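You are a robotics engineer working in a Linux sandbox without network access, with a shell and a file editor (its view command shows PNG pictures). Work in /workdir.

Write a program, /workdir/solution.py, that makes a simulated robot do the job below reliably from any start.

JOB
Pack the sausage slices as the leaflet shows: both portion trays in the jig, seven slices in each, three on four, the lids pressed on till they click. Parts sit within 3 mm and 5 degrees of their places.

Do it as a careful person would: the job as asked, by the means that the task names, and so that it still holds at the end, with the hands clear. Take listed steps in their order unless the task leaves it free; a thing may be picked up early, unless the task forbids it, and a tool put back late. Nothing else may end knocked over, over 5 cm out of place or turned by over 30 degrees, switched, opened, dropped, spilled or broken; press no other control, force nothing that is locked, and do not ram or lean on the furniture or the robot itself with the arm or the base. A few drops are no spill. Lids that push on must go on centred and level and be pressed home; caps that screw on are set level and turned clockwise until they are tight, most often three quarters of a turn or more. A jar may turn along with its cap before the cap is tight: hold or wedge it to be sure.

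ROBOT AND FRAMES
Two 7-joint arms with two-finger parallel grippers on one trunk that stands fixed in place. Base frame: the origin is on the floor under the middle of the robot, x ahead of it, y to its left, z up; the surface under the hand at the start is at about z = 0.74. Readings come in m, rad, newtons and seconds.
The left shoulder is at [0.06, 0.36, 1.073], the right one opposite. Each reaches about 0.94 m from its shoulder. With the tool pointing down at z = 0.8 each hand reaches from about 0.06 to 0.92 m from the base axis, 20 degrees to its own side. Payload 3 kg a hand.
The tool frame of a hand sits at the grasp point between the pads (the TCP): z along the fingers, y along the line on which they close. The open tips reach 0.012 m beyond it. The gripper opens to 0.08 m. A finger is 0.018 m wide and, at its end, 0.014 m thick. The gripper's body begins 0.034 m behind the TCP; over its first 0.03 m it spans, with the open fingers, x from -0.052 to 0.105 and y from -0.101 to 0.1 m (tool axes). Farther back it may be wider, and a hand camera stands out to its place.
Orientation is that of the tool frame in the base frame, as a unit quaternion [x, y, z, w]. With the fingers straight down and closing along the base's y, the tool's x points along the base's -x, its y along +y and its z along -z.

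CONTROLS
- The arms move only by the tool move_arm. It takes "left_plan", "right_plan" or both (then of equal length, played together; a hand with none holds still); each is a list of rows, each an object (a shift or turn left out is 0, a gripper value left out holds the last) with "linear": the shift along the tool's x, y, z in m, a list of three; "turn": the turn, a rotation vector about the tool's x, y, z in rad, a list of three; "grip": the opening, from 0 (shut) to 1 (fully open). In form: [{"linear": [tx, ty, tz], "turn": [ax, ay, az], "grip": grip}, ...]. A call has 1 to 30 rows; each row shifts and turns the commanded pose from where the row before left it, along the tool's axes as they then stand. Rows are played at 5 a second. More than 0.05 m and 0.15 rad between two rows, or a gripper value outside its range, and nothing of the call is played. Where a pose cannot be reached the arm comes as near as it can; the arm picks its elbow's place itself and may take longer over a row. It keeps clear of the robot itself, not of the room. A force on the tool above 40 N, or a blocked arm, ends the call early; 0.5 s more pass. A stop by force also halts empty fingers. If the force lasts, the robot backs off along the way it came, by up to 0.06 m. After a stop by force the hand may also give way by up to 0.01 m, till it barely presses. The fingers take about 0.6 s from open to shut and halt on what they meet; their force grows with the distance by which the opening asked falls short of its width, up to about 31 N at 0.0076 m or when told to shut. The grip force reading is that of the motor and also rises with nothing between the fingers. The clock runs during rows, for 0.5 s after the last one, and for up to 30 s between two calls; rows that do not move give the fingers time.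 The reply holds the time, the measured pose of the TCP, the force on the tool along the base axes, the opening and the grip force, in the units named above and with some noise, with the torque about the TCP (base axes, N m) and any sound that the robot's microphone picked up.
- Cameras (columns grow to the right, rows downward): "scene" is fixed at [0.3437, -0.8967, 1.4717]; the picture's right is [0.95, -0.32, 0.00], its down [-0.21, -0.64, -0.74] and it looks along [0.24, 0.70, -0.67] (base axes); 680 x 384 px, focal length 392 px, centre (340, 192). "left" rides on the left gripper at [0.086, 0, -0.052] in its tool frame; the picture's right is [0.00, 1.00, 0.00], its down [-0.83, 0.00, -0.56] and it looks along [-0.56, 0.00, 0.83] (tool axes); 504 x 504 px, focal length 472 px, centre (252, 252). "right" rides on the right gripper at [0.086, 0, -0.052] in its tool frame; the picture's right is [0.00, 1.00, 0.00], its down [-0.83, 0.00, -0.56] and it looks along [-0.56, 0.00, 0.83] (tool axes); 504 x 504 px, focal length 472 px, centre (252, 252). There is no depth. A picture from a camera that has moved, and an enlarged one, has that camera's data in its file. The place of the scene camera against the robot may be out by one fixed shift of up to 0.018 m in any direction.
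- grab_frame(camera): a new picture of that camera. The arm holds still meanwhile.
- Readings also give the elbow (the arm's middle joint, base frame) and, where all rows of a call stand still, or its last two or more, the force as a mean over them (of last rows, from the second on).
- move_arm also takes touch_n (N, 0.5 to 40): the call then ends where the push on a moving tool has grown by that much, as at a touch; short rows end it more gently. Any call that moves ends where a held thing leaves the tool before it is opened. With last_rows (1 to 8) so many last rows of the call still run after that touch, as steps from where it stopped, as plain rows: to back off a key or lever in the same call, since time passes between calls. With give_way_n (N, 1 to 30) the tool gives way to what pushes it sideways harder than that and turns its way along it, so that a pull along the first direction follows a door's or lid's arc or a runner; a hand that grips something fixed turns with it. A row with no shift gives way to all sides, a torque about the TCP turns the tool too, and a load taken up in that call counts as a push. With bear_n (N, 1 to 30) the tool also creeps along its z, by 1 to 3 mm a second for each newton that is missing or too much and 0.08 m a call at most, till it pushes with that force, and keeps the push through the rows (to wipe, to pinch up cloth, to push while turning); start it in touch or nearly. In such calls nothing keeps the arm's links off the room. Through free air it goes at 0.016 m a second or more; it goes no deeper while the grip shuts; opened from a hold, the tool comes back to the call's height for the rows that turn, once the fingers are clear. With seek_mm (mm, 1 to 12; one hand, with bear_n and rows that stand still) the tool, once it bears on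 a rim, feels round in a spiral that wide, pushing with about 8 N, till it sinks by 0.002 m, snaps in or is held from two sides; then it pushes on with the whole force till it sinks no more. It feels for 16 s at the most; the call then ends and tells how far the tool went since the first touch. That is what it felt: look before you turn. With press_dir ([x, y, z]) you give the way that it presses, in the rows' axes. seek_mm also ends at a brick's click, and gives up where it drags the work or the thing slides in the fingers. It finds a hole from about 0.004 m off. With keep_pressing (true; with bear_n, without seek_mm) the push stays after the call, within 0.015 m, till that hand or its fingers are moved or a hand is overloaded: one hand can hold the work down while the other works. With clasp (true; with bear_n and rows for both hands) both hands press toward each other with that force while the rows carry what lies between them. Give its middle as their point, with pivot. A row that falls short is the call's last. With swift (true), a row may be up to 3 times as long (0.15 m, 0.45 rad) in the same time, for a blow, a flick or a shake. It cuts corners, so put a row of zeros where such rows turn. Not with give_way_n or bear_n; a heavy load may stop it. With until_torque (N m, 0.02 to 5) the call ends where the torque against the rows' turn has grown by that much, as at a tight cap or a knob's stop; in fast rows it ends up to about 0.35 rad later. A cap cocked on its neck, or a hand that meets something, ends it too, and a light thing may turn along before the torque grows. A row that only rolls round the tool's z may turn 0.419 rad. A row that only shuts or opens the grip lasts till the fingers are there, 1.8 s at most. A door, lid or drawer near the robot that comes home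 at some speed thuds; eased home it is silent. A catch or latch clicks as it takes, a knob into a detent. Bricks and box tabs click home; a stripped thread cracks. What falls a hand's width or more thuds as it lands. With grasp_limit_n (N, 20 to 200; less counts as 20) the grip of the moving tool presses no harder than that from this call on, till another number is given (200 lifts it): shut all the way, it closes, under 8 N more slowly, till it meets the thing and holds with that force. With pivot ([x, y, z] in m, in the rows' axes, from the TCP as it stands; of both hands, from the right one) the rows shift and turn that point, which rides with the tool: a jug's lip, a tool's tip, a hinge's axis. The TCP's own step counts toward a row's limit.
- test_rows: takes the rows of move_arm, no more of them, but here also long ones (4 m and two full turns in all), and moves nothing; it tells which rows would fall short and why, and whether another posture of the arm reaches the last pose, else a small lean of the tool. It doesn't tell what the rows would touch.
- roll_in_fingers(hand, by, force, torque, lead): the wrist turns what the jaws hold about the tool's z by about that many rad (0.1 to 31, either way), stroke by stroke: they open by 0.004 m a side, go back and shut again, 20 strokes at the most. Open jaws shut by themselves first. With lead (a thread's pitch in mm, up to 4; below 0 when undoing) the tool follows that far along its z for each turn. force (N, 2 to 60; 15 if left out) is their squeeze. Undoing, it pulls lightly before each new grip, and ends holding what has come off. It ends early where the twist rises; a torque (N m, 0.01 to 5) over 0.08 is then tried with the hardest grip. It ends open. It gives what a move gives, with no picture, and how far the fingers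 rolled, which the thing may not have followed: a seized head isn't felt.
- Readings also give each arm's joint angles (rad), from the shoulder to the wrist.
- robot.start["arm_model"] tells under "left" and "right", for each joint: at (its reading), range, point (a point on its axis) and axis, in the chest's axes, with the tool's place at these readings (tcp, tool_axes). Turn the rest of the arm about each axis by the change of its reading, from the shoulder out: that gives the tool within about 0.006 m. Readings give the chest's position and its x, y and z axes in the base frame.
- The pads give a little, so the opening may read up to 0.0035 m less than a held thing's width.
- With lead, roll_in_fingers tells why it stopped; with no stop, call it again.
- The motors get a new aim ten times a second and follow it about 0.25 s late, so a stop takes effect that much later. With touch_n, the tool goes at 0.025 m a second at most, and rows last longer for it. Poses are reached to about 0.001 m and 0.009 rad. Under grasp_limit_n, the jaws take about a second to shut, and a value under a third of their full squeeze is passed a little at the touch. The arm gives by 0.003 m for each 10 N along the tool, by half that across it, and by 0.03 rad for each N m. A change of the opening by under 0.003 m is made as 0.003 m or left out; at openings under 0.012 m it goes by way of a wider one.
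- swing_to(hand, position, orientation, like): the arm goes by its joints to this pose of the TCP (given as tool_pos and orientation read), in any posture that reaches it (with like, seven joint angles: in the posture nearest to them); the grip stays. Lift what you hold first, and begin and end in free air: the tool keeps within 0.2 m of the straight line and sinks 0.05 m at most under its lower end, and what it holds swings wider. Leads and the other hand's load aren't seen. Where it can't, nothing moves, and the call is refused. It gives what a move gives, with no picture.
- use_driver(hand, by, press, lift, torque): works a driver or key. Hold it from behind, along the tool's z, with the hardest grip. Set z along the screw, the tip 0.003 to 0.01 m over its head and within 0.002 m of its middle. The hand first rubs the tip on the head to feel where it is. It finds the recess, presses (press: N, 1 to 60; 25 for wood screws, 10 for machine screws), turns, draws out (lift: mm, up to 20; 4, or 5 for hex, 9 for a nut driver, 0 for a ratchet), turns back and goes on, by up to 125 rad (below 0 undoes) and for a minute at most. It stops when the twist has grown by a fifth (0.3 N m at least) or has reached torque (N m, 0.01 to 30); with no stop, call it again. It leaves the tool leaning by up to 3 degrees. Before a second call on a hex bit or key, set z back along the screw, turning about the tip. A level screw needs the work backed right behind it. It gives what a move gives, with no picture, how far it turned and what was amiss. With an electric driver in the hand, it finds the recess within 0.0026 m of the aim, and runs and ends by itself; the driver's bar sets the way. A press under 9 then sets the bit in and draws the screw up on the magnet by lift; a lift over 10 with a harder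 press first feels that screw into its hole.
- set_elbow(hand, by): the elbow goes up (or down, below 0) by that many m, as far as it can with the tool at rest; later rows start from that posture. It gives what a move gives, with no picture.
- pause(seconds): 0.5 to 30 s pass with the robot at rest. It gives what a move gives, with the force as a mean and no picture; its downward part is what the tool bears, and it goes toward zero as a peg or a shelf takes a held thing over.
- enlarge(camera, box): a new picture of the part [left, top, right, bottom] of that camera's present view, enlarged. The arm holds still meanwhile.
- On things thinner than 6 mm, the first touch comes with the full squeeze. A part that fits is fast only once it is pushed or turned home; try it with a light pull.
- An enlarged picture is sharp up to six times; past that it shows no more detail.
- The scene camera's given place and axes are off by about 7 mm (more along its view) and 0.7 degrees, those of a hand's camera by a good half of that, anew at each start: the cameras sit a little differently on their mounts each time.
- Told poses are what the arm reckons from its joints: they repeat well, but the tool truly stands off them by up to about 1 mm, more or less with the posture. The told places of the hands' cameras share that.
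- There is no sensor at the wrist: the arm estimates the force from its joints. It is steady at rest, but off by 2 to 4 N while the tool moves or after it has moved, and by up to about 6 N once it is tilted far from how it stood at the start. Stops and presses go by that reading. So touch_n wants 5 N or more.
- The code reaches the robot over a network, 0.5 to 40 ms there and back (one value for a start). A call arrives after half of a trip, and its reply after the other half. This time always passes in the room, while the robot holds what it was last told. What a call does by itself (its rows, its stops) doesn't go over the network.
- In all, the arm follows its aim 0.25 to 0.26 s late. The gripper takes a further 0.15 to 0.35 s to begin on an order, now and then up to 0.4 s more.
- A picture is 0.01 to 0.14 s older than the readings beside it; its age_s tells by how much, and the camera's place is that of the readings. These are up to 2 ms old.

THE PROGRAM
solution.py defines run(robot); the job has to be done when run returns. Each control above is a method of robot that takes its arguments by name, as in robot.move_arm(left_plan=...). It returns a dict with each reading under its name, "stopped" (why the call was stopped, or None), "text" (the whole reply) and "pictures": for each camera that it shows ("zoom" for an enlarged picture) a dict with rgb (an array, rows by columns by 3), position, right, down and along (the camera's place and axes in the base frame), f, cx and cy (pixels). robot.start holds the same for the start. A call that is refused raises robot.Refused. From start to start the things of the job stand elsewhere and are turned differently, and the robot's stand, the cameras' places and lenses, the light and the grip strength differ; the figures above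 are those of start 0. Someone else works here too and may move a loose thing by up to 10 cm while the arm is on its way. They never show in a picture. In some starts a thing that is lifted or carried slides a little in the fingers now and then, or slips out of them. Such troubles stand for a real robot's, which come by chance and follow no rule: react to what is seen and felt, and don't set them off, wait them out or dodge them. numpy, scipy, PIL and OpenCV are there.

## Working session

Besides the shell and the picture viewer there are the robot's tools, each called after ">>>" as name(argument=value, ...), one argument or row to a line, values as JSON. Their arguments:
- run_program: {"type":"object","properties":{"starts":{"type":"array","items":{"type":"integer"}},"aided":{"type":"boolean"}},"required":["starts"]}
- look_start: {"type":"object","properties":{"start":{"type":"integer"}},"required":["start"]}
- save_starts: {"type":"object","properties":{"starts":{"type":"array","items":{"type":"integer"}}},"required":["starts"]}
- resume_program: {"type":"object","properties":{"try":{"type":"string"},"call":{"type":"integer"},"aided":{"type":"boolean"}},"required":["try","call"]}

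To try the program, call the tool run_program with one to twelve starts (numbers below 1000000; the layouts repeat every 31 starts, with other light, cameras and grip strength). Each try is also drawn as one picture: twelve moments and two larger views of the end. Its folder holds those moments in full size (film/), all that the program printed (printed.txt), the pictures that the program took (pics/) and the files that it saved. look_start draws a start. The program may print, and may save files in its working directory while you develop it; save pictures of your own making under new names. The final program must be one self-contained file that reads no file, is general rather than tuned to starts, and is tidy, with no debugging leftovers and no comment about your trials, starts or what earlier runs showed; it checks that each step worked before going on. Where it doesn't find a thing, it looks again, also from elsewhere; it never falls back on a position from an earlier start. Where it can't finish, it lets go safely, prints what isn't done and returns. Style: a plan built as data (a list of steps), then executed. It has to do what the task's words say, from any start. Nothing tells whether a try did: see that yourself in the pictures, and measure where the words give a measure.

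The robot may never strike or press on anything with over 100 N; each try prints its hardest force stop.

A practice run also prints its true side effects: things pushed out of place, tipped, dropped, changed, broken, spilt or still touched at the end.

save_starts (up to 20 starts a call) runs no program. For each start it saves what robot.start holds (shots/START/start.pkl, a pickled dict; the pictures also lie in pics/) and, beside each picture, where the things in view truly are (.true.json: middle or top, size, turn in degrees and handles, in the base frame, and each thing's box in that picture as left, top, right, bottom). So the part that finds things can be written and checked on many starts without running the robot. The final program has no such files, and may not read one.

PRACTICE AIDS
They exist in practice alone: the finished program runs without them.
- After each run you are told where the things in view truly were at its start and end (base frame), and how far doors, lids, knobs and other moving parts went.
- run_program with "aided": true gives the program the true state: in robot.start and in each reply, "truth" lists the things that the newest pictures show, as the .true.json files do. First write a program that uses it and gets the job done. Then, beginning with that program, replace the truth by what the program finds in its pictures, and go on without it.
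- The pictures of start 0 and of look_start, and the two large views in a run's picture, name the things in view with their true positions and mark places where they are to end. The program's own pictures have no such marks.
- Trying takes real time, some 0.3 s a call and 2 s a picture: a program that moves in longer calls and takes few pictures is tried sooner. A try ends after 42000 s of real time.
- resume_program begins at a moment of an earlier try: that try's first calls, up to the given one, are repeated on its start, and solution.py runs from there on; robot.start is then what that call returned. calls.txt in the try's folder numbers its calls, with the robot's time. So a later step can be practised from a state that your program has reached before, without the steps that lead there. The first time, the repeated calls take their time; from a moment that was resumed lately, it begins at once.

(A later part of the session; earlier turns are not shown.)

```bash
cd /workdir && cat build.sh && cat src/a_head.py src/b_vision.py
```

```text
#!/bin/bash
cd /workdir; cat src/[a-e]_*.py > pack.py
if [ "$1" = clean ]; then cp pack.py solution.py; else cat pack.py src/z_debug.py > solution.py; fi
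python3 -c "import ast;ast.parse(open('/workdir/solution.py').read())" && python3 -c "exec(open('/workdir/solution.py').read())" && wc -l pack.py
"""Pack fourteen sausage slices into two lidded portion trays, as the leaflet shows.

Everything is found with the two hand cameras, by fitting the outlines of known shapes.
Lengths are in m and angles in rad; poses are in the base frame unless said otherwise.
"""
import re
from collections import Counter, namedtuple
from itertools import product

import cv2
import numpy as np
from scipy.ndimage import maximum_filter
from scipy.optimize import linprog
from scipy.spatial import Delaunay
from scipy.spatial.transform import Rotation

# The robot.
SHOULDER = {"left": np.array([0.06, 0.36, 1.073]), "right": np.array([0.06, -0.36, 1.073])}
SIGN = {"left": 1, "right": -1}
FULL_OPENING = 0.08
NARROW_OPENING = 0.014      # for touching and pushing with the finger tips
TIP = 0.012                 # how far the finger tips reach beyond the TCP
FINGER = 0.0144             # thickness of a finger's end
FINGER_WIDTH = 0.018

# The workplace.
NOMINAL_TABLE = 0.74
WORK_AREA = np.array([[0.25, -0.80], [1.0, 0.70]])
PLATE = 0.004               # thickness of the jig's plate, of a tray's floor and of a steel sheet
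POCKET_Y = 0.076            # from the jig's middle to a pocket's middle
TRAY_HEIGHT = 0.032
RIB_HEIGHT = 0.0045
SLICE_WIDTH, SLICE_THICKNESS = 0.034, 0.010
LID_HEIGHT = 0.022          # from the skirt's foot to the label
LID_HOME = 0.048            # from the tray's foot to the label of a lid that is pressed home
PITCH = 0.0385              # from slice to slice along a tray


class Trouble(Exception):
    """An action went wrong in a way that another attempt may mend."""


# ---------------------------------------------------------------- geometry

def rot(vector):
    return Rotation.from_rotvec(vector).as_matrix()


def rotvec(matrix):
    return Rotation.from_matrix(matrix).as_rotvec()


def wrap(angle, period=2 * np.pi):
    return (angle + period / 2) % period - period / 2


class Pose:
    """A rigid frame: its origin p and its axes, the columns of R."""

    def __init__(self, p, R=np.eye(3)):
        self.p, self.R = np.array(p, float), R

    @staticmethod
    def of(p, yaw=0.0, tilt=0.0, roll=0.0):
        """A frame turned by yaw about the vertical, then by roll about its x, then by tilt about its y."""
        return Pose(p, Rotation.from_euler("ZXY", [yaw, roll, tilt]).as_matrix())

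    def __matmul__(self, other):
        return Pose(self.apply(other.p), self.R @ other.R)

    def apply(self, points):
        return np.asarray(points) @ self.R.T + self.p

    def inverse(self):
        return Pose(-self.p @ self.R, self.R.T)

    def nudged(self, change):
        """The pose after a shift and a turn (six numbers) in its own axes."""
        return self @ Pose(change[:3], rot(change[3:]))

    def shifted(self, x=0.0, y=0.0, z=0.0):
        return Pose(self.p + [x, y, z], self.R)

    def at(self, z):
        return Pose([*self.p[:2], z], self.R)

    def levelled(self):
        return Pose.of(self.p, self.yaw)

    def both_ways(self):
        return self, self @ Pose.of([0, 0, 0], np.pi)

    def distance(self, other):
        return np.linalg.norm(self.p[:2] - other.p[:2])

    @property
    def z(self):
        return self.p[2]

    @property
    def yaw(self):
        return np.arctan2(-self.R[0, 1], self.R[1, 1])

    @property
    def tilt(self):
        return np.arctan2(-self.R[2, 0], self.R[2, 2])

    @property
    def roll(self):
        return np.arcsin(np.clip(self.R[2, 1], -1, 1))

    @property
    def lean(self):
        return np.arccos(min(1.0, abs(self.R[2, 2])))


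def lattice(xs, ys, zs):
    return np.array(list(product(xs, ys, zs)), float)


def rectangle(length, width, z, radius=0.0):
    """Points round a level rectangle with rounded corners."""
    points = []
    for quarter, (sx, sy) in enumerate([(1, 1), (-1, 1), (-1, -1), (1, -1)]):
        for angle in np.linspace(quarter, quarter + 1, 5 if radius else 1) * np.pi / 2:
            points.append([sx * (length / 2 - radius) + radius * np.cos(angle),
                           sy * (width / 2 - radius) + radius * np.sin(angle), z])
    return np.array(points)


def oval(half_length, half_width, x, z):
    """Points round one face of a slice: an ellipse with the slight bulges that a sausage has."""
    t = np.linspace(0, 2 * np.pi, 64, endpoint=False)
    bulge = 1 - 0.008 * np.sin(2 * t) + 0.004 * np.sin(3 * t) - 0.028 * np.cos(4 * t - 0.53) - 0.008 * np.cos(5 * t)
    return np.c_[x + half_length * bulge * np.cos(t), half_width * bulge * np.sin(t), z + 0 * t]


def filled(outline):
    """Points all over the level figure with this outline."""
    low, high = outline.min(0), outline.max(0)
    points = lattice(np.arange(low[0], high[0], 0.0025), np.arange(low[1], high[1], 0.0025), [low[2]])
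    return points[Delaunay(outline[:, :2]).find_simplex(points[:, :2]) >= 0]


def basin(length, width, height, wall):
    """The top faces of the floor and the four walls of an open box."""
    return ([rectangle(length, width, PLATE)]
            + [rectangle(wall, width, height) + [sign * (length - wall) / 2, 0, 0] for sign in (-1, 1)]
            + [rectangle(length, wall, height) + [0, sign * (width - wall) / 2, 0] for sign in (-1, 1)])


class Relief:
    """The height of what stands on the table, made from convex bodies."""

    CELL = 0.001

    def __init__(self, table, bodies):
        heights = np.full(self.cells(WORK_AREA[1]) + 1, table, np.float32)
        for body in sorted(bodies, key=lambda body: body[:, 2].max()):
            cv2.fillConvexPoly(heights, cv2.convexHull(self.cells(body)[:, ::-1]), body[:, 2].max())
        self.heights = cv2.dilate(heights, np.ones((3, 3), np.uint8))

    def cells(self, points):
        return np.rint((np.clip(points[..., :2], *WORK_AREA) - WORK_AREA[0]) / self.CELL).astype(np.int32)

    def under(self, points):
        return self.heights[tuple(np.moveaxis(self.cells(points), -1, 0))]

    def gaps(self, points):
        return points[..., 2] - self.under(points)

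    def rest(self, pose, sole):
        """How a thing with this flat sole comes to lie where it is: with its middle as low as can be."""
        points = pose.apply(sole)
        plan = (points - pose.p) @ pose.levelled().R[:, :2]
        z, *slopes = linprog([1, 0, 0], -np.c_[np.ones(len(plan)), plan], -self.under(points), bounds=(None, None)).x
        return Pose.of([*pose.p[:2], z - sole[0, 2]], pose.yaw, -np.arctan(slopes[0]), np.arctan(slopes[1]))


# ---------------------------------------------------------------- vision

def paleness(r, g, b):
    return (r - b) / (r + b + 60)


def blackness(r, g, b):
    return (0.3 * r - b) / 150


def redness(r, g, b):
    return (r - g) / (r + g + 150)


def greenness(r, g, b):
    return (g - r) / 100


# outline: points whose hull is what a camera sees of the thing; feature: a colour measure that is higher on it
# than round it, by contrast at the least; cell: the grid of the coarse search; bodies: what fingers can run into;
# sole: the points on which it stands.
Shape = namedtuple("Shape", "name outline feature contrast cell bodies sole", defaults=(None,))

JIG_POSTS = [lattice(sx * np.array(xs), pocket + sy * np.array(ys), [0, 0.0135])
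             for pocket, sx, sy in product((-POCKET_Y, POCKET_Y), (-1, 1), (-1, 1))
             for xs, ys in [((0.054, 0.091), (0.059, 0.068)), ((0.082, 0.091), (0.029, 0.068))]]
JIG = Shape("jig", rectangle(0.192, 0.298, 0), paleness, 0.04, 0.004, [rectangle(0.192, 0.298, 0)] + JIG_POSTS)
SHEET = Shape("sheet", rectangle(0.140, 0.452, 0.012), paleness, 0.04, 0.004, basin(0.140, 0.452, 0.012, 0.005))
TRAY = Shape("tray", rectangle(0.1615, 0.115, TRAY_HEIGHT, 0.007), blackness, 0.04, 0.003,
             basin(0.160, 0.114, TRAY_HEIGHT, 0.003)
             + [rectangle(0.003, 0.108, PLATE + RIB_HEIGHT) + [x, 0, 0] for x in (-PITCH, 0, PITCH)],
             filled(rectangle(0.152, 0.106, 0)))
SLICE = Shape("slice", np.r_[oval(0.0476, 0.0168, 0.0027, 0.005), oval(0.0477, 0.0163, -0.0019, -0.002)],
              redness, 0.014, 0.002, [oval(0.047, SLICE_WIDTH / 2, 0, SLICE_THICKNESS / 2)],
              filled(oval(0.043, 0.013, -0.002, -SLICE_THICKNESS / 2)))
LID = Shape("lid", rectangle(0.1292, 0.0401, 0.0023), greenness, 0.05, 0.0025,
            [rectangle(0.168, 0.122, -0.012), rectangle(0.130, 0.043, 0)],
            filled(rectangle(0.162, 0.116, -LID_HEIGHT)))


class View:
    """A picture with its camera's pose and a mask of the pixels that may be used."""

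    def __init__(self, picture, mount):
        axes = np.c_[picture["right"], picture["down"], picture["along"]]
        self.told = Pose(picture["position"], rot(rotvec(axes)))
        self.camera = self.told.nudged(mount)
        self.f = picture["f"]
        self.centre = np.array([picture["cx"], picture["cy"]]) - 0.5
        self.rgb = cv2.GaussianBlur(np.asarray(picture["rgb"], np.float32), (0, 0), 0.8)
        self.clear = np.ones(self.rgb.shape[:2], np.float32)
        self.features = {}

    def local(self, points):
        return (points - self.camera.p) @ self.camera.R

    def project(self, points):
        local = self.local(points)
        return self.f * local[..., :2] / np.maximum(local[..., 2:], 0.005) + self.centre

    def region(self, points):
        """The mask of the pixels that a convex body covers."""
        mask = np.zeros_like(self.clear)
        cv2.fillConvexPoly(mask, cv2.convexHull(np.rint(self.project(points)).astype(np.int32)), 1.0)
        return mask

    def hide(self, points):
        self.clear = self.clear * (1 - self.region(points))

    def hide_edge(self, points, margin):
        """Leave out a band along the outline of a convex body."""
        depth = self.local(points)[:, 2]
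        if depth.min() > 0.02:
            outline = cv2.convexHull(np.rint(self.project(points)).astype(np.int32))
            cv2.polylines(self.clear, [outline], True, 0.0, int(2 * margin * self.f / depth.mean()) + 1)

    def sample(self, feature, pixels):
        """The feature at these pixels, and which of them may be used."""
        if feature not in self.features:
            self.features[feature] = feature(*np.moveaxis(self.rgb, 2, 0))
        pixels = np.clip(pixels, -9, 9999).astype(np.float32)
        return (cv2.remap(self.features[feature], pixels, None, cv2.INTER_LINEAR),
                cv2.remap(self.clear, pixels, None, cv2.INTER_LINEAR) > 0.999)


def silhouette(view, points, count=160):
    """Evenly spread points on a convex body's outline in a view, with their outward normals."""
    pixels = view.project(points)
    first = cv2.convexHull(pixels.astype(np.float32), returnPoints=False)[:, 0]
    second = np.roll(first, -1)
    lengths = np.linalg.norm(points[second] - points[first], axis=1)
    ends = np.cumsum(lengths)
    along = (np.arange(count) + 0.5) / count * ends[-1]
    k = np.searchsorted(ends, along)
    share = ((ends[k] - along) / lengths[k])[:, None]
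    side = pixels[second[k]] - pixels[first[k]]
    normals = np.c_[side[:, 1], -side[:, 0]] / np.linalg.norm(side, axis=1, keepdims=True)
    return share * points[first[k]] + (1 - share) * points[second[k]], normals


def edges(view, shape, points, normals, reach):
    """How many pixels out from each point the shape's edge lies, if there is one, and if it is in view."""
    scale = view.f / np.maximum(view.local(points)[:, 2], 0.005)
    step = np.maximum(reach * scale, 4.0) / 16
    gap = np.maximum(2 * step, 1.3)[:, None]
    offsets = np.arange(-16, 17) * step[:, None]
    pixels = view.project(points)[:, None]
    inner, inner_clear = view.sample(shape.feature, pixels + (offsets - gap)[..., None] * normals[:, None])
    outer, outer_clear = view.sample(shape.feature, pixels + (offsets + gap)[..., None] * normals[:, None])
    clear = inner_clear & outer_clear
    drop = np.where(clear, inner - outer, 0)
    peaks = drop[:, 1:-1] * ((drop[:, 1:-1] >= drop[:, :-2]) & (drop[:, 1:-1] >= drop[:, 2:]))
    rows, best = np.arange(len(points)), 1 + peaks.argmax(1)
    before, peak, after = (drop[rows, best + k] for k in (-1, 0, 1))
    between = np.clip(0.5 * (before - after) / np.minimum(before - 2 * peak + after, -1e-9), -1, 1)
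    seen = clear[:, 10:23].all(1)
    return (best - 16 + between) * step, seen & (peaks[rows, best - 1] > shape.contrast), seen, step * 16, scale


class Fit:
    """A fitted pose, the share of the outline that was in view and the share of that which lay on edges."""

    def __init__(self, pose, seen, support):
        self.pose, self.seen, self.support = pose, seen, support

    def good(self, seen, support):
        return self.seen >= seen and self.support >= support


def fit(views, shape, guess, freedom, reach=0.008, mount=None):
    """Move a shape from a guessed pose till its outline lies on the edges in the views.

    freedom tells how far the guess may be out, for three shifts and three turns in the shape's axes.
    If a mount is given, this correction of the camera's pose is fitted too, in place.
    """
    spread = np.r_[freedom, [0.01] * 3 + [0.02] * 3 if mount is not None else [0] * 6] + 1e-7
    change = np.r_[np.zeros(6), mount if mount is not None else np.zeros(6)]
    for width in np.maximum(reach * 0.7 ** np.arange(10), 0.0015):
        pose = guess.nudged(change[:6])
        normal, target = np.diag(spread ** -2.0), -change * spread ** -2.0
        total = in_view = on_edge = 0
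        for view in views:
            points, normals = silhouette(view, pose.apply(shape.outline))
            offset, found, seen, span, scale = edges(view, shape, points, normals, width)
            local = view.local(points)
            slope = np.c_[normals, -(normals * local[:, :2]).sum(1) / np.maximum(local[:, 2], 0.005)]
            slope *= scale[:, None]
            own = slope @ view.camera.R.T @ pose.R
            jacobian = np.c_[own, np.cross((points - pose.p) @ pose.R, own), -slope, np.cross(slope, local)]
            weight = found / (1 + (3 * offset / span) ** 2) ** 2 / (0.5 * span) ** 2
            normal += jacobian.T @ (weight[:, None] * jacobian)
            target += jacobian.T @ (weight * offset)
            total, in_view = total + len(points), in_view + seen.sum()
            on_edge += (found / (1 + (offset / np.maximum(2.0, 0.001 * scale)) ** 4)).sum()
        change += np.linalg.solve(normal, target)
        if mount is not None:
            mount[:] = change[6:]
            for view in views:
                view.camera = view.told.nudged(mount)
    return Fit(guess.nudged(change[:6]), in_view / total, on_edge / max(in_view, 1))


def best_fit(views, shape, guesses, freedom, reach):
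    return max((fit(views, shape, guess, freedom, reach) for guess in guesses), key=lambda result: result.support)


def measure(views, shape, guess, reach, rise=0.0):
    """Fit a thing that may have slid and turned on its support. A slice, cut on the bias, is tried both ways round."""
    freedom = [reach, reach, rise, 0, 0, 15 * reach]
    result = best_fit(views, shape, guess.both_ways() if shape is SLICE else [guess], freedom, reach)
    if shape is TRAY:       # Highlights give the rim a second edge inside the true one.
        steps = [(0, 0), (0.0018, 0), (-0.0018, 0), (0, 0.0018), (0, -0.0018)]
        result = best_fit(views, shape, [result.pose @ Pose([x, y, 0]) for x, y in steps], freedom, 0.0015)
    return result


def likely_places(view, shape, z, count):
    """Coarse poses of a level shape at height z: where its plan best matches the view's edges, seen from above."""
    axes = [np.arange(low, high, shape.cell) for low, high in WORK_AREA.T]
    grid = np.stack(np.meshgrid(*axes, [z + shape.outline[:, 2].max()], indexing="ij"), -1)[:, :, 0]
    values, clear = view.sample(shape.feature, view.project(grid))
    clear = cv2.erode((clear & (view.local(grid)[..., 2] > 0.02)).astype(np.uint8), np.ones((5, 5), np.uint8))
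    if clear.sum() < 100:
        return []
    window = tuple(slice(index.min(), index.max() + 1) for index in np.nonzero(clear))
    slopes = np.array(np.gradient(cv2.GaussianBlur(values[window], (0, 0), 0.8)))
    slopes *= clear[window] / (np.hypot(*slopes) + shape.contrast / 2)
    radius = int(np.linalg.norm(shape.outline[:, :2], axis=1).max() / shape.cell) + 4
    yaws = np.radians(np.arange(-90, 90, 4))
    scores = np.zeros((len(yaws), *slopes[0].shape), np.float32)
    for score, yaw in zip(scores, yaws):
        plan = np.zeros((2 * radius + 1,) * 2, np.float32)
        corners = np.rint(Pose.of([0, 0, 0], yaw).apply(shape.outline)[:, 1::-1] / shape.cell) + radius
        cv2.fillConvexPoly(plan, cv2.convexHull(corners.astype(np.int32)), 1.0)
        normals = np.array(np.gradient(cv2.GaussianBlur(plan, (0, 0), 1.0)))
        for slope, normal in zip(slopes, normals / np.hypot(*normals).sum()):
            score += cv2.filter2D(slope, -1, normal, borderType=cv2.BORDER_CONSTANT)
    peaks = np.argwhere((scores == maximum_filter(scores, 9, mode=("wrap", "constant", "constant"))) & (scores > 0.15))
    return [Pose.of([*grid[window][i, j, :2], z], yaws[k])
            for k, i, j in sorted(peaks, key=lambda peak: -scores[tuple(peak)])[:count]]


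def search(view, shape, z, count, rise=0.0, seen=0.8):
    """The fits of the things of this shape that lie level at height z, give or take rise, mostly inside a view."""
    fits = [measure([view], shape, place, 4 * shape.cell, rise) for place in likely_places(view, shape, z, count)]
    return [result for result in fits if result.good(seen, 0.7)]


def distinct(fits):
    """The best fit of each thing."""
    kept = []
    for result in sorted(fits, key=lambda result: -result.seen * result.support):
        if all(result.pose.distance(other.pose) > 0.03 for other in kept):
            kept.append(result)
    return kept


def find_stray(views, shape, z, known):
    """The pose of a thing that lies anyhow, at height z or above, and isn't one of the known ones; or None."""
    rolls = (0, -0.6, 0.6, -1.2, 1.2) if shape is SLICE else (0, -0.25, 0.25)
    leans = [(0, roll) for roll in rolls] + [(-0.3, 0), (0.3, 0)]
    freedom, eye = [0.015, 0.015, 0.015, 0.5, 0.3, 0.2], views[0].camera.p
    fits = []
    for place in likely_places(views[0], shape, z + 0.015, 12 if shape is SLICE else 4):
        for rise, (tilt, roll) in product((0.003, 0.014, 0.025, 0.036), leans):
            p = eye + (place.p - eye) * (z + rise - eye[2]) / (place.z - eye[2])
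            result = fit(views, shape, Pose.of(p, place.yaw, tilt, roll), freedom, 0.008)
            if z - 0.004 < result.pose.z < z + 0.06 and not any(coincide(result.pose, pose) for pose in known):
                fits.append(result)
    if not fits:
        return None
    pose = max(fits, key=lambda result: result.seen * result.support).pose
    result = best_fit(views, shape, pose.both_ways(), freedom, 0.004)
    return result.pose if result.good(0.5, 0.6) else None


def coincide(pose, other):
    return np.linalg.norm(pose.p - other.p) < 0.007 and abs(pose.R[:, 0] @ other.R[:, 0]) > 0.96
```

```bash
cd /workdir && cat src/c_arm.py src/d_handle.py
```

```text
# ---------------------------------------------------------------- arms

def hand_points(opening, closed):
    """Points on the underside of the hand, and of the room that its fingers sweep as they shut to a width."""
    along = np.linspace(-FINGER_WIDTH / 2, FINGER_WIDTH / 2, 7)
    finger = np.r_[lattice(along, np.linspace(closed / 2, opening / 2 + FINGER, 9), [-TIP]),
                   lattice(along, [opening / 2 + FINGER + 0.004], [0.014])]
    body = lattice(np.linspace(-0.105, 0.052, 33), np.linspace(-0.101, 0.101, 42), [0.034])
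    return np.r_[finger, finger * [1, -1, 1], body]


class Arm:
    """One arm. Its aims are poses of the hand: at the TCP, with z up the fingers and the camera toward -x."""

    TOOL = Pose([0, 0, 0], np.diag([-1.0, 1.0, -1.0]))
    CAMERA = Pose.of([-0.086, 0.0, 0.052], tilt=-0.593)     # it looks down its z
    WRIST_MIDDLE, WRIST_SWING = -0.785, 2.70
    STRETCH = 0.707         # the most that the wrist's centre may be from the shoulder

    def __init__(self, robot, side):
        self.robot, self.side = robot, side
        self.reply = robot.start
        self.mount = np.zeros(6)
        self.parked = False
        self.clicked = False    # whether a click was heard since this was last cleared
        self.jig = None     # the jig's pose as this arm finds it

    def reading(self, name):
        return self.reply[f"{self.side}_{name}"]

    @property
    def hand(self):
        return Pose(self.reading("tool_pos"), Rotation.from_quat(self.reading("orientation")).as_matrix()) @ self.TOOL

    @property
    def holding(self):
        return self.reading("finger_force") > 6.0 and self.reading("gripper_width") > 0.0015

    def bearing(self, aim):
        x, y, _ = aim.p - SHOULDER[self.side]
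        return np.arctan2(y, x)

    def wrist_turn(self, aim):
        """How far the last joint is from the middle of its range at this aim."""
        return wrap(SIGN[self.side] * (aim.yaw - self.bearing(aim)) - self.WRIST_MIDDLE)

    def turn(self, start, end):
        """The change of yaw between two aims, the way round that the wrist allows."""
        return (self.bearing(end) - self.bearing(start)
                + SIGN[self.side] * (self.wrist_turn(end) - self.wrist_turn(start)))

    def stretch(self, aim):
        axis = -aim.R[:, 2]
        wrist = aim.p - 0.207 * axis - SHOULDER[self.side]
        return np.hypot(np.linalg.norm(np.cross(wrist, axis)) - 0.088, wrist @ axis)

    def reaches(self, aim):
        return self.stretch(aim) <= self.STRETCH and abs(self.wrist_turn(aim)) <= self.WRIST_SWING

    def viewing(self, point, distance, yaw, tilt, roll=0.0):
        """The aim that puts a point in the middle of the camera's picture."""
        return Pose.of(point, yaw, tilt, roll) @ Pose(-self.CAMERA.apply([0, 0, -distance]))

    def viewpoint(self, point, distance, slant):
        """The handiest aim from which the camera sees a point along a line with this slant (x, y), or None."""
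        def cost(aim):
            line = (aim @ self.CAMERA).R[:, 2]
            return 8 * np.linalg.norm(line[:2] - slant) + 0.2 * abs(self.turn(self.hand, aim)) + abs(aim.roll)

        aims = [self.viewing(point, distance, *angles) for angles in
                product(np.radians(np.arange(-180, 180, 15)), (0.0, 0.15, 0.3, 0.45, 0.55), (-0.25, 0.0, 0.25))]
        return min(filter(self.reaches, aims), key=cost, default=None)

    def play(self, rows, **options):
        """Play rows; returns why they were stopped, if they were."""
        for first in range(0, len(rows), 30):
            try:
                self.reply = self.robot.move_arm(**{f"{self.side}_plan": rows[first:first + 30]}, **options)
            except self.robot.Refused as refusal:
                raise Trouble(f"a move of the {self.side} arm was refused: {refusal}") from refusal
            self.clicked |= bool(re.search("heard.*(snap|click)", self.reply["text"]))
            if self.reply["stopped"]:
                break
        return self.reply["stopped"]

    def rows(self, aim, step):
        """The rows of a straight way from the measured pose to an aim."""
        start = last = self.hand
        angles = np.array([start.yaw, start.tilt, start.roll])
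        turns = np.array([self.turn(start, aim), aim.tilt - start.tilt, aim.roll - start.roll])
        count = int(max(np.linalg.norm(aim.p - start.p) / step, np.linalg.norm(turns) / 0.115)) + 1
        rows = []
        for share in np.arange(1, count + 1) / count:
            pose = Pose.of(start.p + share * (aim.p - start.p), *(angles + share * turns))
            change, last = (last @ self.TOOL).inverse() @ pose @ self.TOOL, pose
            rows.append({"linear": change.p.tolist(), "turn": rotvec(change.R).tolist()})
        return rows

    def arrived(self, aim, within):
        miss = aim.inverse() @ self.hand
        return np.linalg.norm(miss.p) < within and np.linalg.norm(rotvec(miss.R)) < 12 * within

    def move(self, aim, step=0.04, opening=None):
        """Go straight to an aim through free air."""
        self.parked = False
        for _ in range(3):
            rows = self.rows(aim, step) + [{}, {}]
            if opening is not None:
                rows[0]["grip"] = opening / FULL_OPENING
            if self.play(rows):
                raise Trouble(f"the {self.side} arm was stopped: {self.reply['stopped']}")
            if self.arrived(aim, 0.004):
                return
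        raise Trouble(f"the {self.side} arm fell short of {np.round(aim.p, 3)}")

    def settle(self, aim):
        """Make up for what friction in the joints has left of the way to an aim."""
        for _ in range(3):
            if not self.arrived(aim, 0.0008):
                self.move(aim, 0.015)

    def feel(self, aim, force=7.0, step=0.004):
        """Go slowly toward an aim; returns whether a touch cut the way short."""
        stopped = self.play(self.rows(aim, step), touch_n=force)
        if stopped and "left the tool" in stopped:
            raise Trouble(f"the {self.side} arm was stopped: {stopped}")
        return bool(stopped)

    def lower(self, aim, slack):
        """Come straight down on an aim, ready to stop; a touch may end the way this far above it."""
        self.settle(aim.at(self.hand.z))
        for _ in range(2):
            if not self.feel(aim):
                return self.settle(aim)
            if self.hand.z < aim.z + slack:
                return None
        raise Trouble(f"the {self.side} hand met something on its way down")

    def rise(self, z):
        if self.hand.z < z - 0.003:
            self.move(self.hand.at(z), 0.02)

    def wait(self):
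        self.play([{}, {}])

    def grip(self, opening):
        self.play([{"grip": opening / FULL_OPENING}], grasp_limit_n=20)

    def look(self):
        """A view from the hand's camera, without the fingers."""
        view = View(self.robot.grab_frame(camera=self.side)["pictures"][self.side], self.mount)
        inside = self.reading("gripper_width") / 2
        for sign in (-1, 1):
            across = sign * np.array([inside - 0.001, inside + FINGER + 0.003])
            view.hide(self.hand.apply(lattice([-0.0105, 0.01], across, [-TIP - 0.001, 0.04])))
        return view


# ---------------------------------------------------------------- the table and what lies on it

# places: frames on a thing's top whose y is the line on which the fingers close; bite: how far the tips go below
# that top, at best and at the least; squeezes: the openings asked, one after the other, till the thing is held.
Grip = namedtuple("Grip", "places width bite least_bite openings squeezes")
GRIPS = {
    "tray": Grip([Pose([x, y, TRAY_HEIGHT]) for x in (0, -0.025, 0.025) for y in (-0.0555, 0.0555)],
                 0.003, 0.018, 0.005, (0.028, 0.016), (0.0,)),
    "slice": Grip([Pose([x, 0, SLICE_THICKNESS / 2]) for x in (0, -0.012, 0.012, -0.024, 0.024)],
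                  0.030, 0.008, 0.004, (0.046, 0.042, 0.039), (0.028, 0.0245, 0.021)),
    "lid": Grip([Pose([x, 0, 0]) for x in (0, -0.03, 0.03)], 0.043, 0.010, 0.005, (0.062,), (0.035,)),
}
RESTING_HEIGHT = {"tray": 0.0, "slice": PLATE + SLICE_THICKNESS / 2, "lid": LID_HEIGHT}
LOOKOUTS = {
    "right": [(0.58, -0.10), (0.48, -0.28), (0.54, -0.44), (0.54, -0.60), (0.74, -0.54), (0.74, -0.34), (0.76, -0.14)],
    "left": [(0.54, 0.06), (0.48, 0.20), (0.54, 0.34), (0.54, 0.48), (0.74, 0.42), (0.74, 0.23), (0.76, 0.04)],
}
JIG_VIEWS = [(0, 0.55, 0.34), (0, 0.0, 0.33), (45, 0.1, 0.20), (90, 0.5, 0.36), (90, 0.0, 0.30),
             (135, 0.1, 0.20), (180, 0.3, 0.34), (180, 0.0, 0.24), (-45, 0.3, 0.25)]
SLANTS = [(0.0, 0.0), (-0.2, -0.3), (-0.2, 0.3), (0.35, 0.0)]

Grasp = namedtuple("Grasp", "cost arm thing aim opening")
Load = namedtuple("Load", "arm thing hold opening")      # hold: the thing's pose in the hand's frame


class Thing:
    def __init__(self, shape, pose, astray=False):
        self.shape, self.pose = shape, pose
        self.astray = astray    # whether it may have left that pose
        self.rescues = 0


class Handler:
    """Knows where things lie, and finds, takes, carries and sets down any of them."""

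    def __init__(self, robot):
        self.arms = {side: Arm(robot, side) for side in ("right", "left")}
        self.table = NOMINAL_TABLE
        self.things = []
        self.spots = []         # poses in which a slice may be put by
        self.load = None

    def relief(self, without):
        return Relief(self.table, [thing.pose.apply(body) for thing in self.things for body in thing.shape.bodies
                                   if thing is not without and not thing.astray])

    @property
    def clicked(self):
        return any(arm.clicked for arm in self.arms.values())

    def arms_by_readiness(self):
        return sorted(self.arms.values(), key=lambda arm: arm.parked)

    def park(self, arm):
        if not arm.parked:
            arm.rise(self.table + 0.14)
            arm.move(Pose([0.42, SIGN[arm.side] * 0.48, self.table + 0.29]))
            arm.parked = True

    def travel(self, arm, aim, opening):
        """Bring an empty hand to an aim, over everything on the table and with the other arm out of the way."""
        for other in self.arms.values():
            if other is not arm:
                self.park(other)
        height = self.table + (0.13 if any(thing.astray for thing in self.things) else 0.075)
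        arm.rise(height)
        arm.move(aim.at(max(aim.z, height)), opening=opening)
        if aim.z < height:
            arm.move(aim, 0.02)

    def lookouts(self, arm):
        for x, y in LOOKOUTS[arm.side]:
            self.travel(arm, arm.viewing([x, y, self.table], 0.40, 0.0, 0.45 if x < 0.6 else 0.15), FULL_OPENING)
            yield arm.look()

    def look_at(self, arm, point, distance, slant=(0.0, 0.0)):
        aim = arm.viewpoint(point, distance, slant)
        if aim is None:
            raise Trouble(f"the {arm.side} camera can't be brought over {np.round(point, 3)}")
        self.travel(arm, aim, FULL_OPENING)
        return arm.look()

    def sight(self, arm, shape, guess, distance, rise=0.0):
        """The pose of a thing near a guess, seen from a second and a third side if need be; or None."""
        for slant in SLANTS[:3]:
            result = measure([self.look_at(arm, guess.p, distance, slant)], shape, guess, 0.01, rise)
            if result.good(0.6, 0.65):
                return result.pose
        return None

    def locate(self, thing):
        """Find a thing anew, however it lies: first round where it last was, then ever farther off."""
        shape = thing.shape
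        known = [other.pose for other in self.things if other.shape is shape and not other.astray]
        places = [Pose([x, y, 0]) for places in LOOKOUTS.values() for x, y in places]
        places = [thing.pose] + sorted(places, key=thing.pose.distance)
        for place in places:
            for _ in range(2):
                point = place.at(self.table + 0.015).p
                arm = min(self.arms.values(), key=lambda arm: arm.stretch(Pose(point)) + 0.1 * arm.parked)
                views = [self.look_at(arm, point, 0.26 if shape is SLICE else 0.33, slant) for slant in SLANTS]
                pose = find_stray(views, shape, self.table + RESTING_HEIGHT[shape.name], known)
                if pose is None:
                    break
                if pose.distance(place) < 0.06:
                    thing.pose = pose
                    return
                place = pose
        raise Trouble(f"a {shape.name} wasn't found")

    @staticmethod
    def reaching(arm, frame, depth, roll=0.0):
        """The aim with the finger tips this deep under a frame, tilted as little as the reach allows; or None."""
        for tilt in [np.clip(frame.tilt, -0.15, 0.5), *np.arange(0, 0.66, 0.05)]:
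            skew = tilt - frame.tilt
            height = TIP * np.cos(skew) + FINGER_WIDTH / 2 * abs(np.sin(skew)) - depth
            aim = Pose.of(frame.apply([0, 0, height]), frame.yaw, tilt, roll)
            if arm.reaches(aim):
                return aim
        return None

    def grasps(self, thing, arms):
        """The ways to take a thing that are in reach and leave room for the hand."""
        grip, relief = GRIPS[thing.shape.name], self.relief(thing)
        hands = {opening: hand_points(opening, grip.width) for opening in grip.openings}
        frames = [(place, frame) for place in grip.places for frame in (thing.pose @ place).both_ways()]
        for arm, (place, frame) in product(arms, frames):
            for roll in {np.clip(frame.roll, -0.3, 0.3), 0.0} if abs(frame.roll) < 0.75 else ():
                aim = self.reaching(arm, frame, grip.bite + grip.width / 2 * abs(np.sin(frame.roll - roll)), roll)
                if aim is None:
                    continue
                awkward = arm.stretch(aim) + 20 * abs(place.p[0]) + (aim.inverse() @ frame).lean + 0.3 * arm.parked
                for opening, points in hands.items():
                    lift = max(0.0, 0.0015 - relief.gaps(aim.apply(points)).min())
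                    if grip.bite - lift >= grip.least_bite:
                        yield Grasp(awkward + 150 * lift - 30 * opening, arm, thing, aim.shifted(z=lift), opening)

    def hover(self, grasp):
        self.travel(grasp.arm, grasp.aim.shifted(z=0.06 if grasp.thing.shape is SLICE else 0.035), grasp.opening)

    def pinch(self, grasp):
        """Come down from the hover and shut the fingers, no harder than the thing needs."""
        arm, thing = grasp.arm, grasp.thing
        arm.lower(grasp.aim, 0.002)
        for opening in GRIPS[thing.shape.name].squeezes:
            arm.grip(opening)
            arm.wait()
            if arm.holding:
                return
        arm.grip(grasp.opening)
        raise Trouble(f"the {thing.shape.name} isn't between the fingers")

    def take(self, grasp):
        grasp.thing.astray = True
        self.pinch(grasp)
        self.load = Load(grasp.arm, grasp.thing, grasp.arm.hand.inverse() @ grasp.thing.pose, grasp.opening)

    def carry(self, aim):
        """Bring the load over an aim, clear of everything on the table."""
        arm, thing, hold, _ = self.load
        points = np.r_[hold.apply(np.concatenate(thing.shape.bodies) - [0, 0, 0.01]), [[0, 0, -TIP]]]
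        hang = -min((points @ pose.R.T)[:, 2].min() for pose in (arm.hand, aim))
        height = max(self.relief(thing).heights.max(), self.table + PLATE + TRAY_HEIGHT) + 0.011 + hang
        arm.rise(height)
        arm.move(aim.at(max(height, arm.hand.z)), 0.03)
        if not arm.holding:
            raise Trouble(f"the {thing.shape.name} is no longer in the fingers")

    def measure_load(self):
        """See where the load now is in the fingers; returns its pose in the hand's frame."""
        arm, thing, hold, _ = self.load
        shape = thing.shape
        if shape is LID:        # It gives in the grip.
            shape = shape._replace(outline=shape.outline * [1, arm.reading("gripper_width") / GRIPS["lid"].width, 1])
        result = fit([arm.look()], shape, arm.hand @ hold, [0.005, 0.001, 0.0002, 0, 0.003, 0.03], 0.006)
        if not result.good(0.2, 0.5):
            raise Trouble(f"the {thing.shape.name} isn't seen where it should be in the fingers")
        self.load = self.load._replace(hold=arm.hand.inverse() @ result.pose)
        return self.load.hold

    def release(self, opening=None):
        arm, thing, hold, wide = self.load
        thing.pose, self.load = arm.hand @ hold, None
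        arm.grip(opening or wide)
        return thing

    def set_down(self, takers):
        """Put the load by: a slice on a free spot where one of these arms can take it, anything else where it was."""
        arm, thing, hold, _ = self.load
        options = self.stagings(takers) if thing.shape is SLICE else []
        _, aim, spot = min(options, key=lambda option: option[0], default=(0, thing.pose @ hold.inverse(), None))
        self.carry(aim)
        arm.lower(aim, 0.02)
        self.release()
        if spot is not None:
            thing.pose, thing.astray = thing.pose.levelled().at(spot.z), False

    def stagings(self, takers):
        """The ways to lay the held slice on a free spot: (cost, aim, spot)."""
        arm, thing, hold, _ = self.load
        relief = self.relief(thing)
        room = lattice(np.linspace(-0.045, 0.045, 19), np.linspace(-0.028, 0.028, 12), [0])
        lowest = np.r_[hold.apply(oval(0.044, 0.0, 0, -SLICE_THICKNESS / 2)), lattice([-0.009, 0.009], [0], [-TIP])]
        for spot in (way for spot in self.spots for way in spot.both_ways()):
            if relief.under(spot.apply(room)).max() > spot.z:
                continue
            level = spot @ hold.inverse()
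            tilts = sorted(np.arange(0, 0.66, 0.05), key=lambda tilt: abs(tilt - level.tilt))
            aim = next(filter(arm.reaches, (Pose.of(level.p, level.yaw, tilt) for tilt in tilts)), None)
            if aim is not None:
                aim = aim.shifted(z=spot.z - SLICE_THICKNESS / 2 + 0.001 - aim.apply(lowest)[:, 2].min())
                upright = {taker: spot.both_ways()[taker.side == "right"].shifted(z=0.01) for taker in takers}
                stretch = min(taker.stretch(pick) + 2 * (not taker.reaches(pick)) for taker, pick in upright.items())
                on_table = spot.z < self.table + RESTING_HEIGHT["slice"] - 0.001
                yield stretch + on_table + 0.2 * abs(aim.tilt - level.tilt) + 0.1 * spot.distance(arm.hand), aim, spot

    def shift(self, thing, goal):
        """Slide a tray or a closed pack to a goal close by, without lifting it."""
        grasp = min(self.grasps(thing, self.arms.values()), key=lambda grasp: grasp.cost, default=None)
        if grasp is None:
            raise Trouble(f"there is no room to take hold of the {thing.shape.name}")
        self.hover(grasp)
        self.pinch(grasp)
        grasp.arm.feel(goal @ thing.pose.inverse() @ grasp.arm.hand, 10, 0.002)
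        grasp.arm.grip(grasp.opening)

    def drag(self, thing, motion):
        """Slide a slice under a light touch of the finger tips; motion is the change of its pose."""
        relief, points = self.relief(thing), hand_points(NARROW_OPENING, NARROW_OPENING)
        offsets = lattice([0, -0.02, 0.02], [0, -0.008, 0.008], [SLICE_THICKNESS / 2])
        options = []
        for arm, offset, quarter in product(self.arms.values(), offsets, range(4)):
            start = self.reaching(arm, thing.pose.levelled() @ Pose.of(offset, quarter * np.pi / 2), 0.0)
            if start is not None and arm.reaches(motion @ start):
                gap = min(relief.gaps(aim.apply(points)).min() for aim in (start, motion @ start))
                cost = (300 * max(0.002 - gap, 0) + 30 * np.linalg.norm(offset[:2]) + start.lean + 0.3 * arm.parked
                        + 0.5 * (quarter % 2 == 0) + 0.1 * abs(arm.turn(arm.hand, start)))
                options.append((cost, arm, start))
        if not options:
            raise Trouble("a slice can't be reached to be dragged")
        _, arm, start = min(options, key=lambda option: option[0])
        self.travel(arm, start.shifted(z=0.045), NARROW_OPENING)
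        arm.settle(start.shifted(z=0.045))
        arm.feel(start.shifted(z=0.008))
        if not arm.feel(start.shifted(z=-0.008), 6, 0.002):
            raise Trouble("the slice wasn't felt under the finger tips")
        arm.feel((motion @ arm.hand).shifted(z=-0.0005), 12, 0.003)

    def room_for(self, thing):
        """The shift of a slice, along a free way, that best makes room for the fingers beside it."""
        relief = self.relief(thing)
        underside = thing.pose.apply(np.r_[oval(0.044, 0.015, 0, -0.005), oval(0.03, 0.005, 0, -0.005)])
        across = thing.pose.levelled().apply(lattice(np.linspace(-0.01, 0.01, 5), np.linspace(-0.037, 0.037, 26), [0]))

        def cost(shift):
            way = underside + np.linspace(0, 1, 20)[:, None, None] * shift
            rubbing = np.maximum(-relief.gaps(way) - 0.002, 0).mean(1)
            ground = np.median(relief.under(way[-1]))
            bumps = np.maximum(relief.under(np.r_[way[-1], across + shift]) - ground - 0.002, 0).mean()
            return 5 * (rubbing.max() - rubbing[0]) + bumps + 0.005 * np.linalg.norm(shift)

        return Pose(min((rot([0, 0, angle]) @ [length, 0, 0] for angle in np.radians(np.arange(0, 360, 15))
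                         for length in (0.02, 0.035, 0.05, 0.08, 0.12, 0.16)), key=cost))
```

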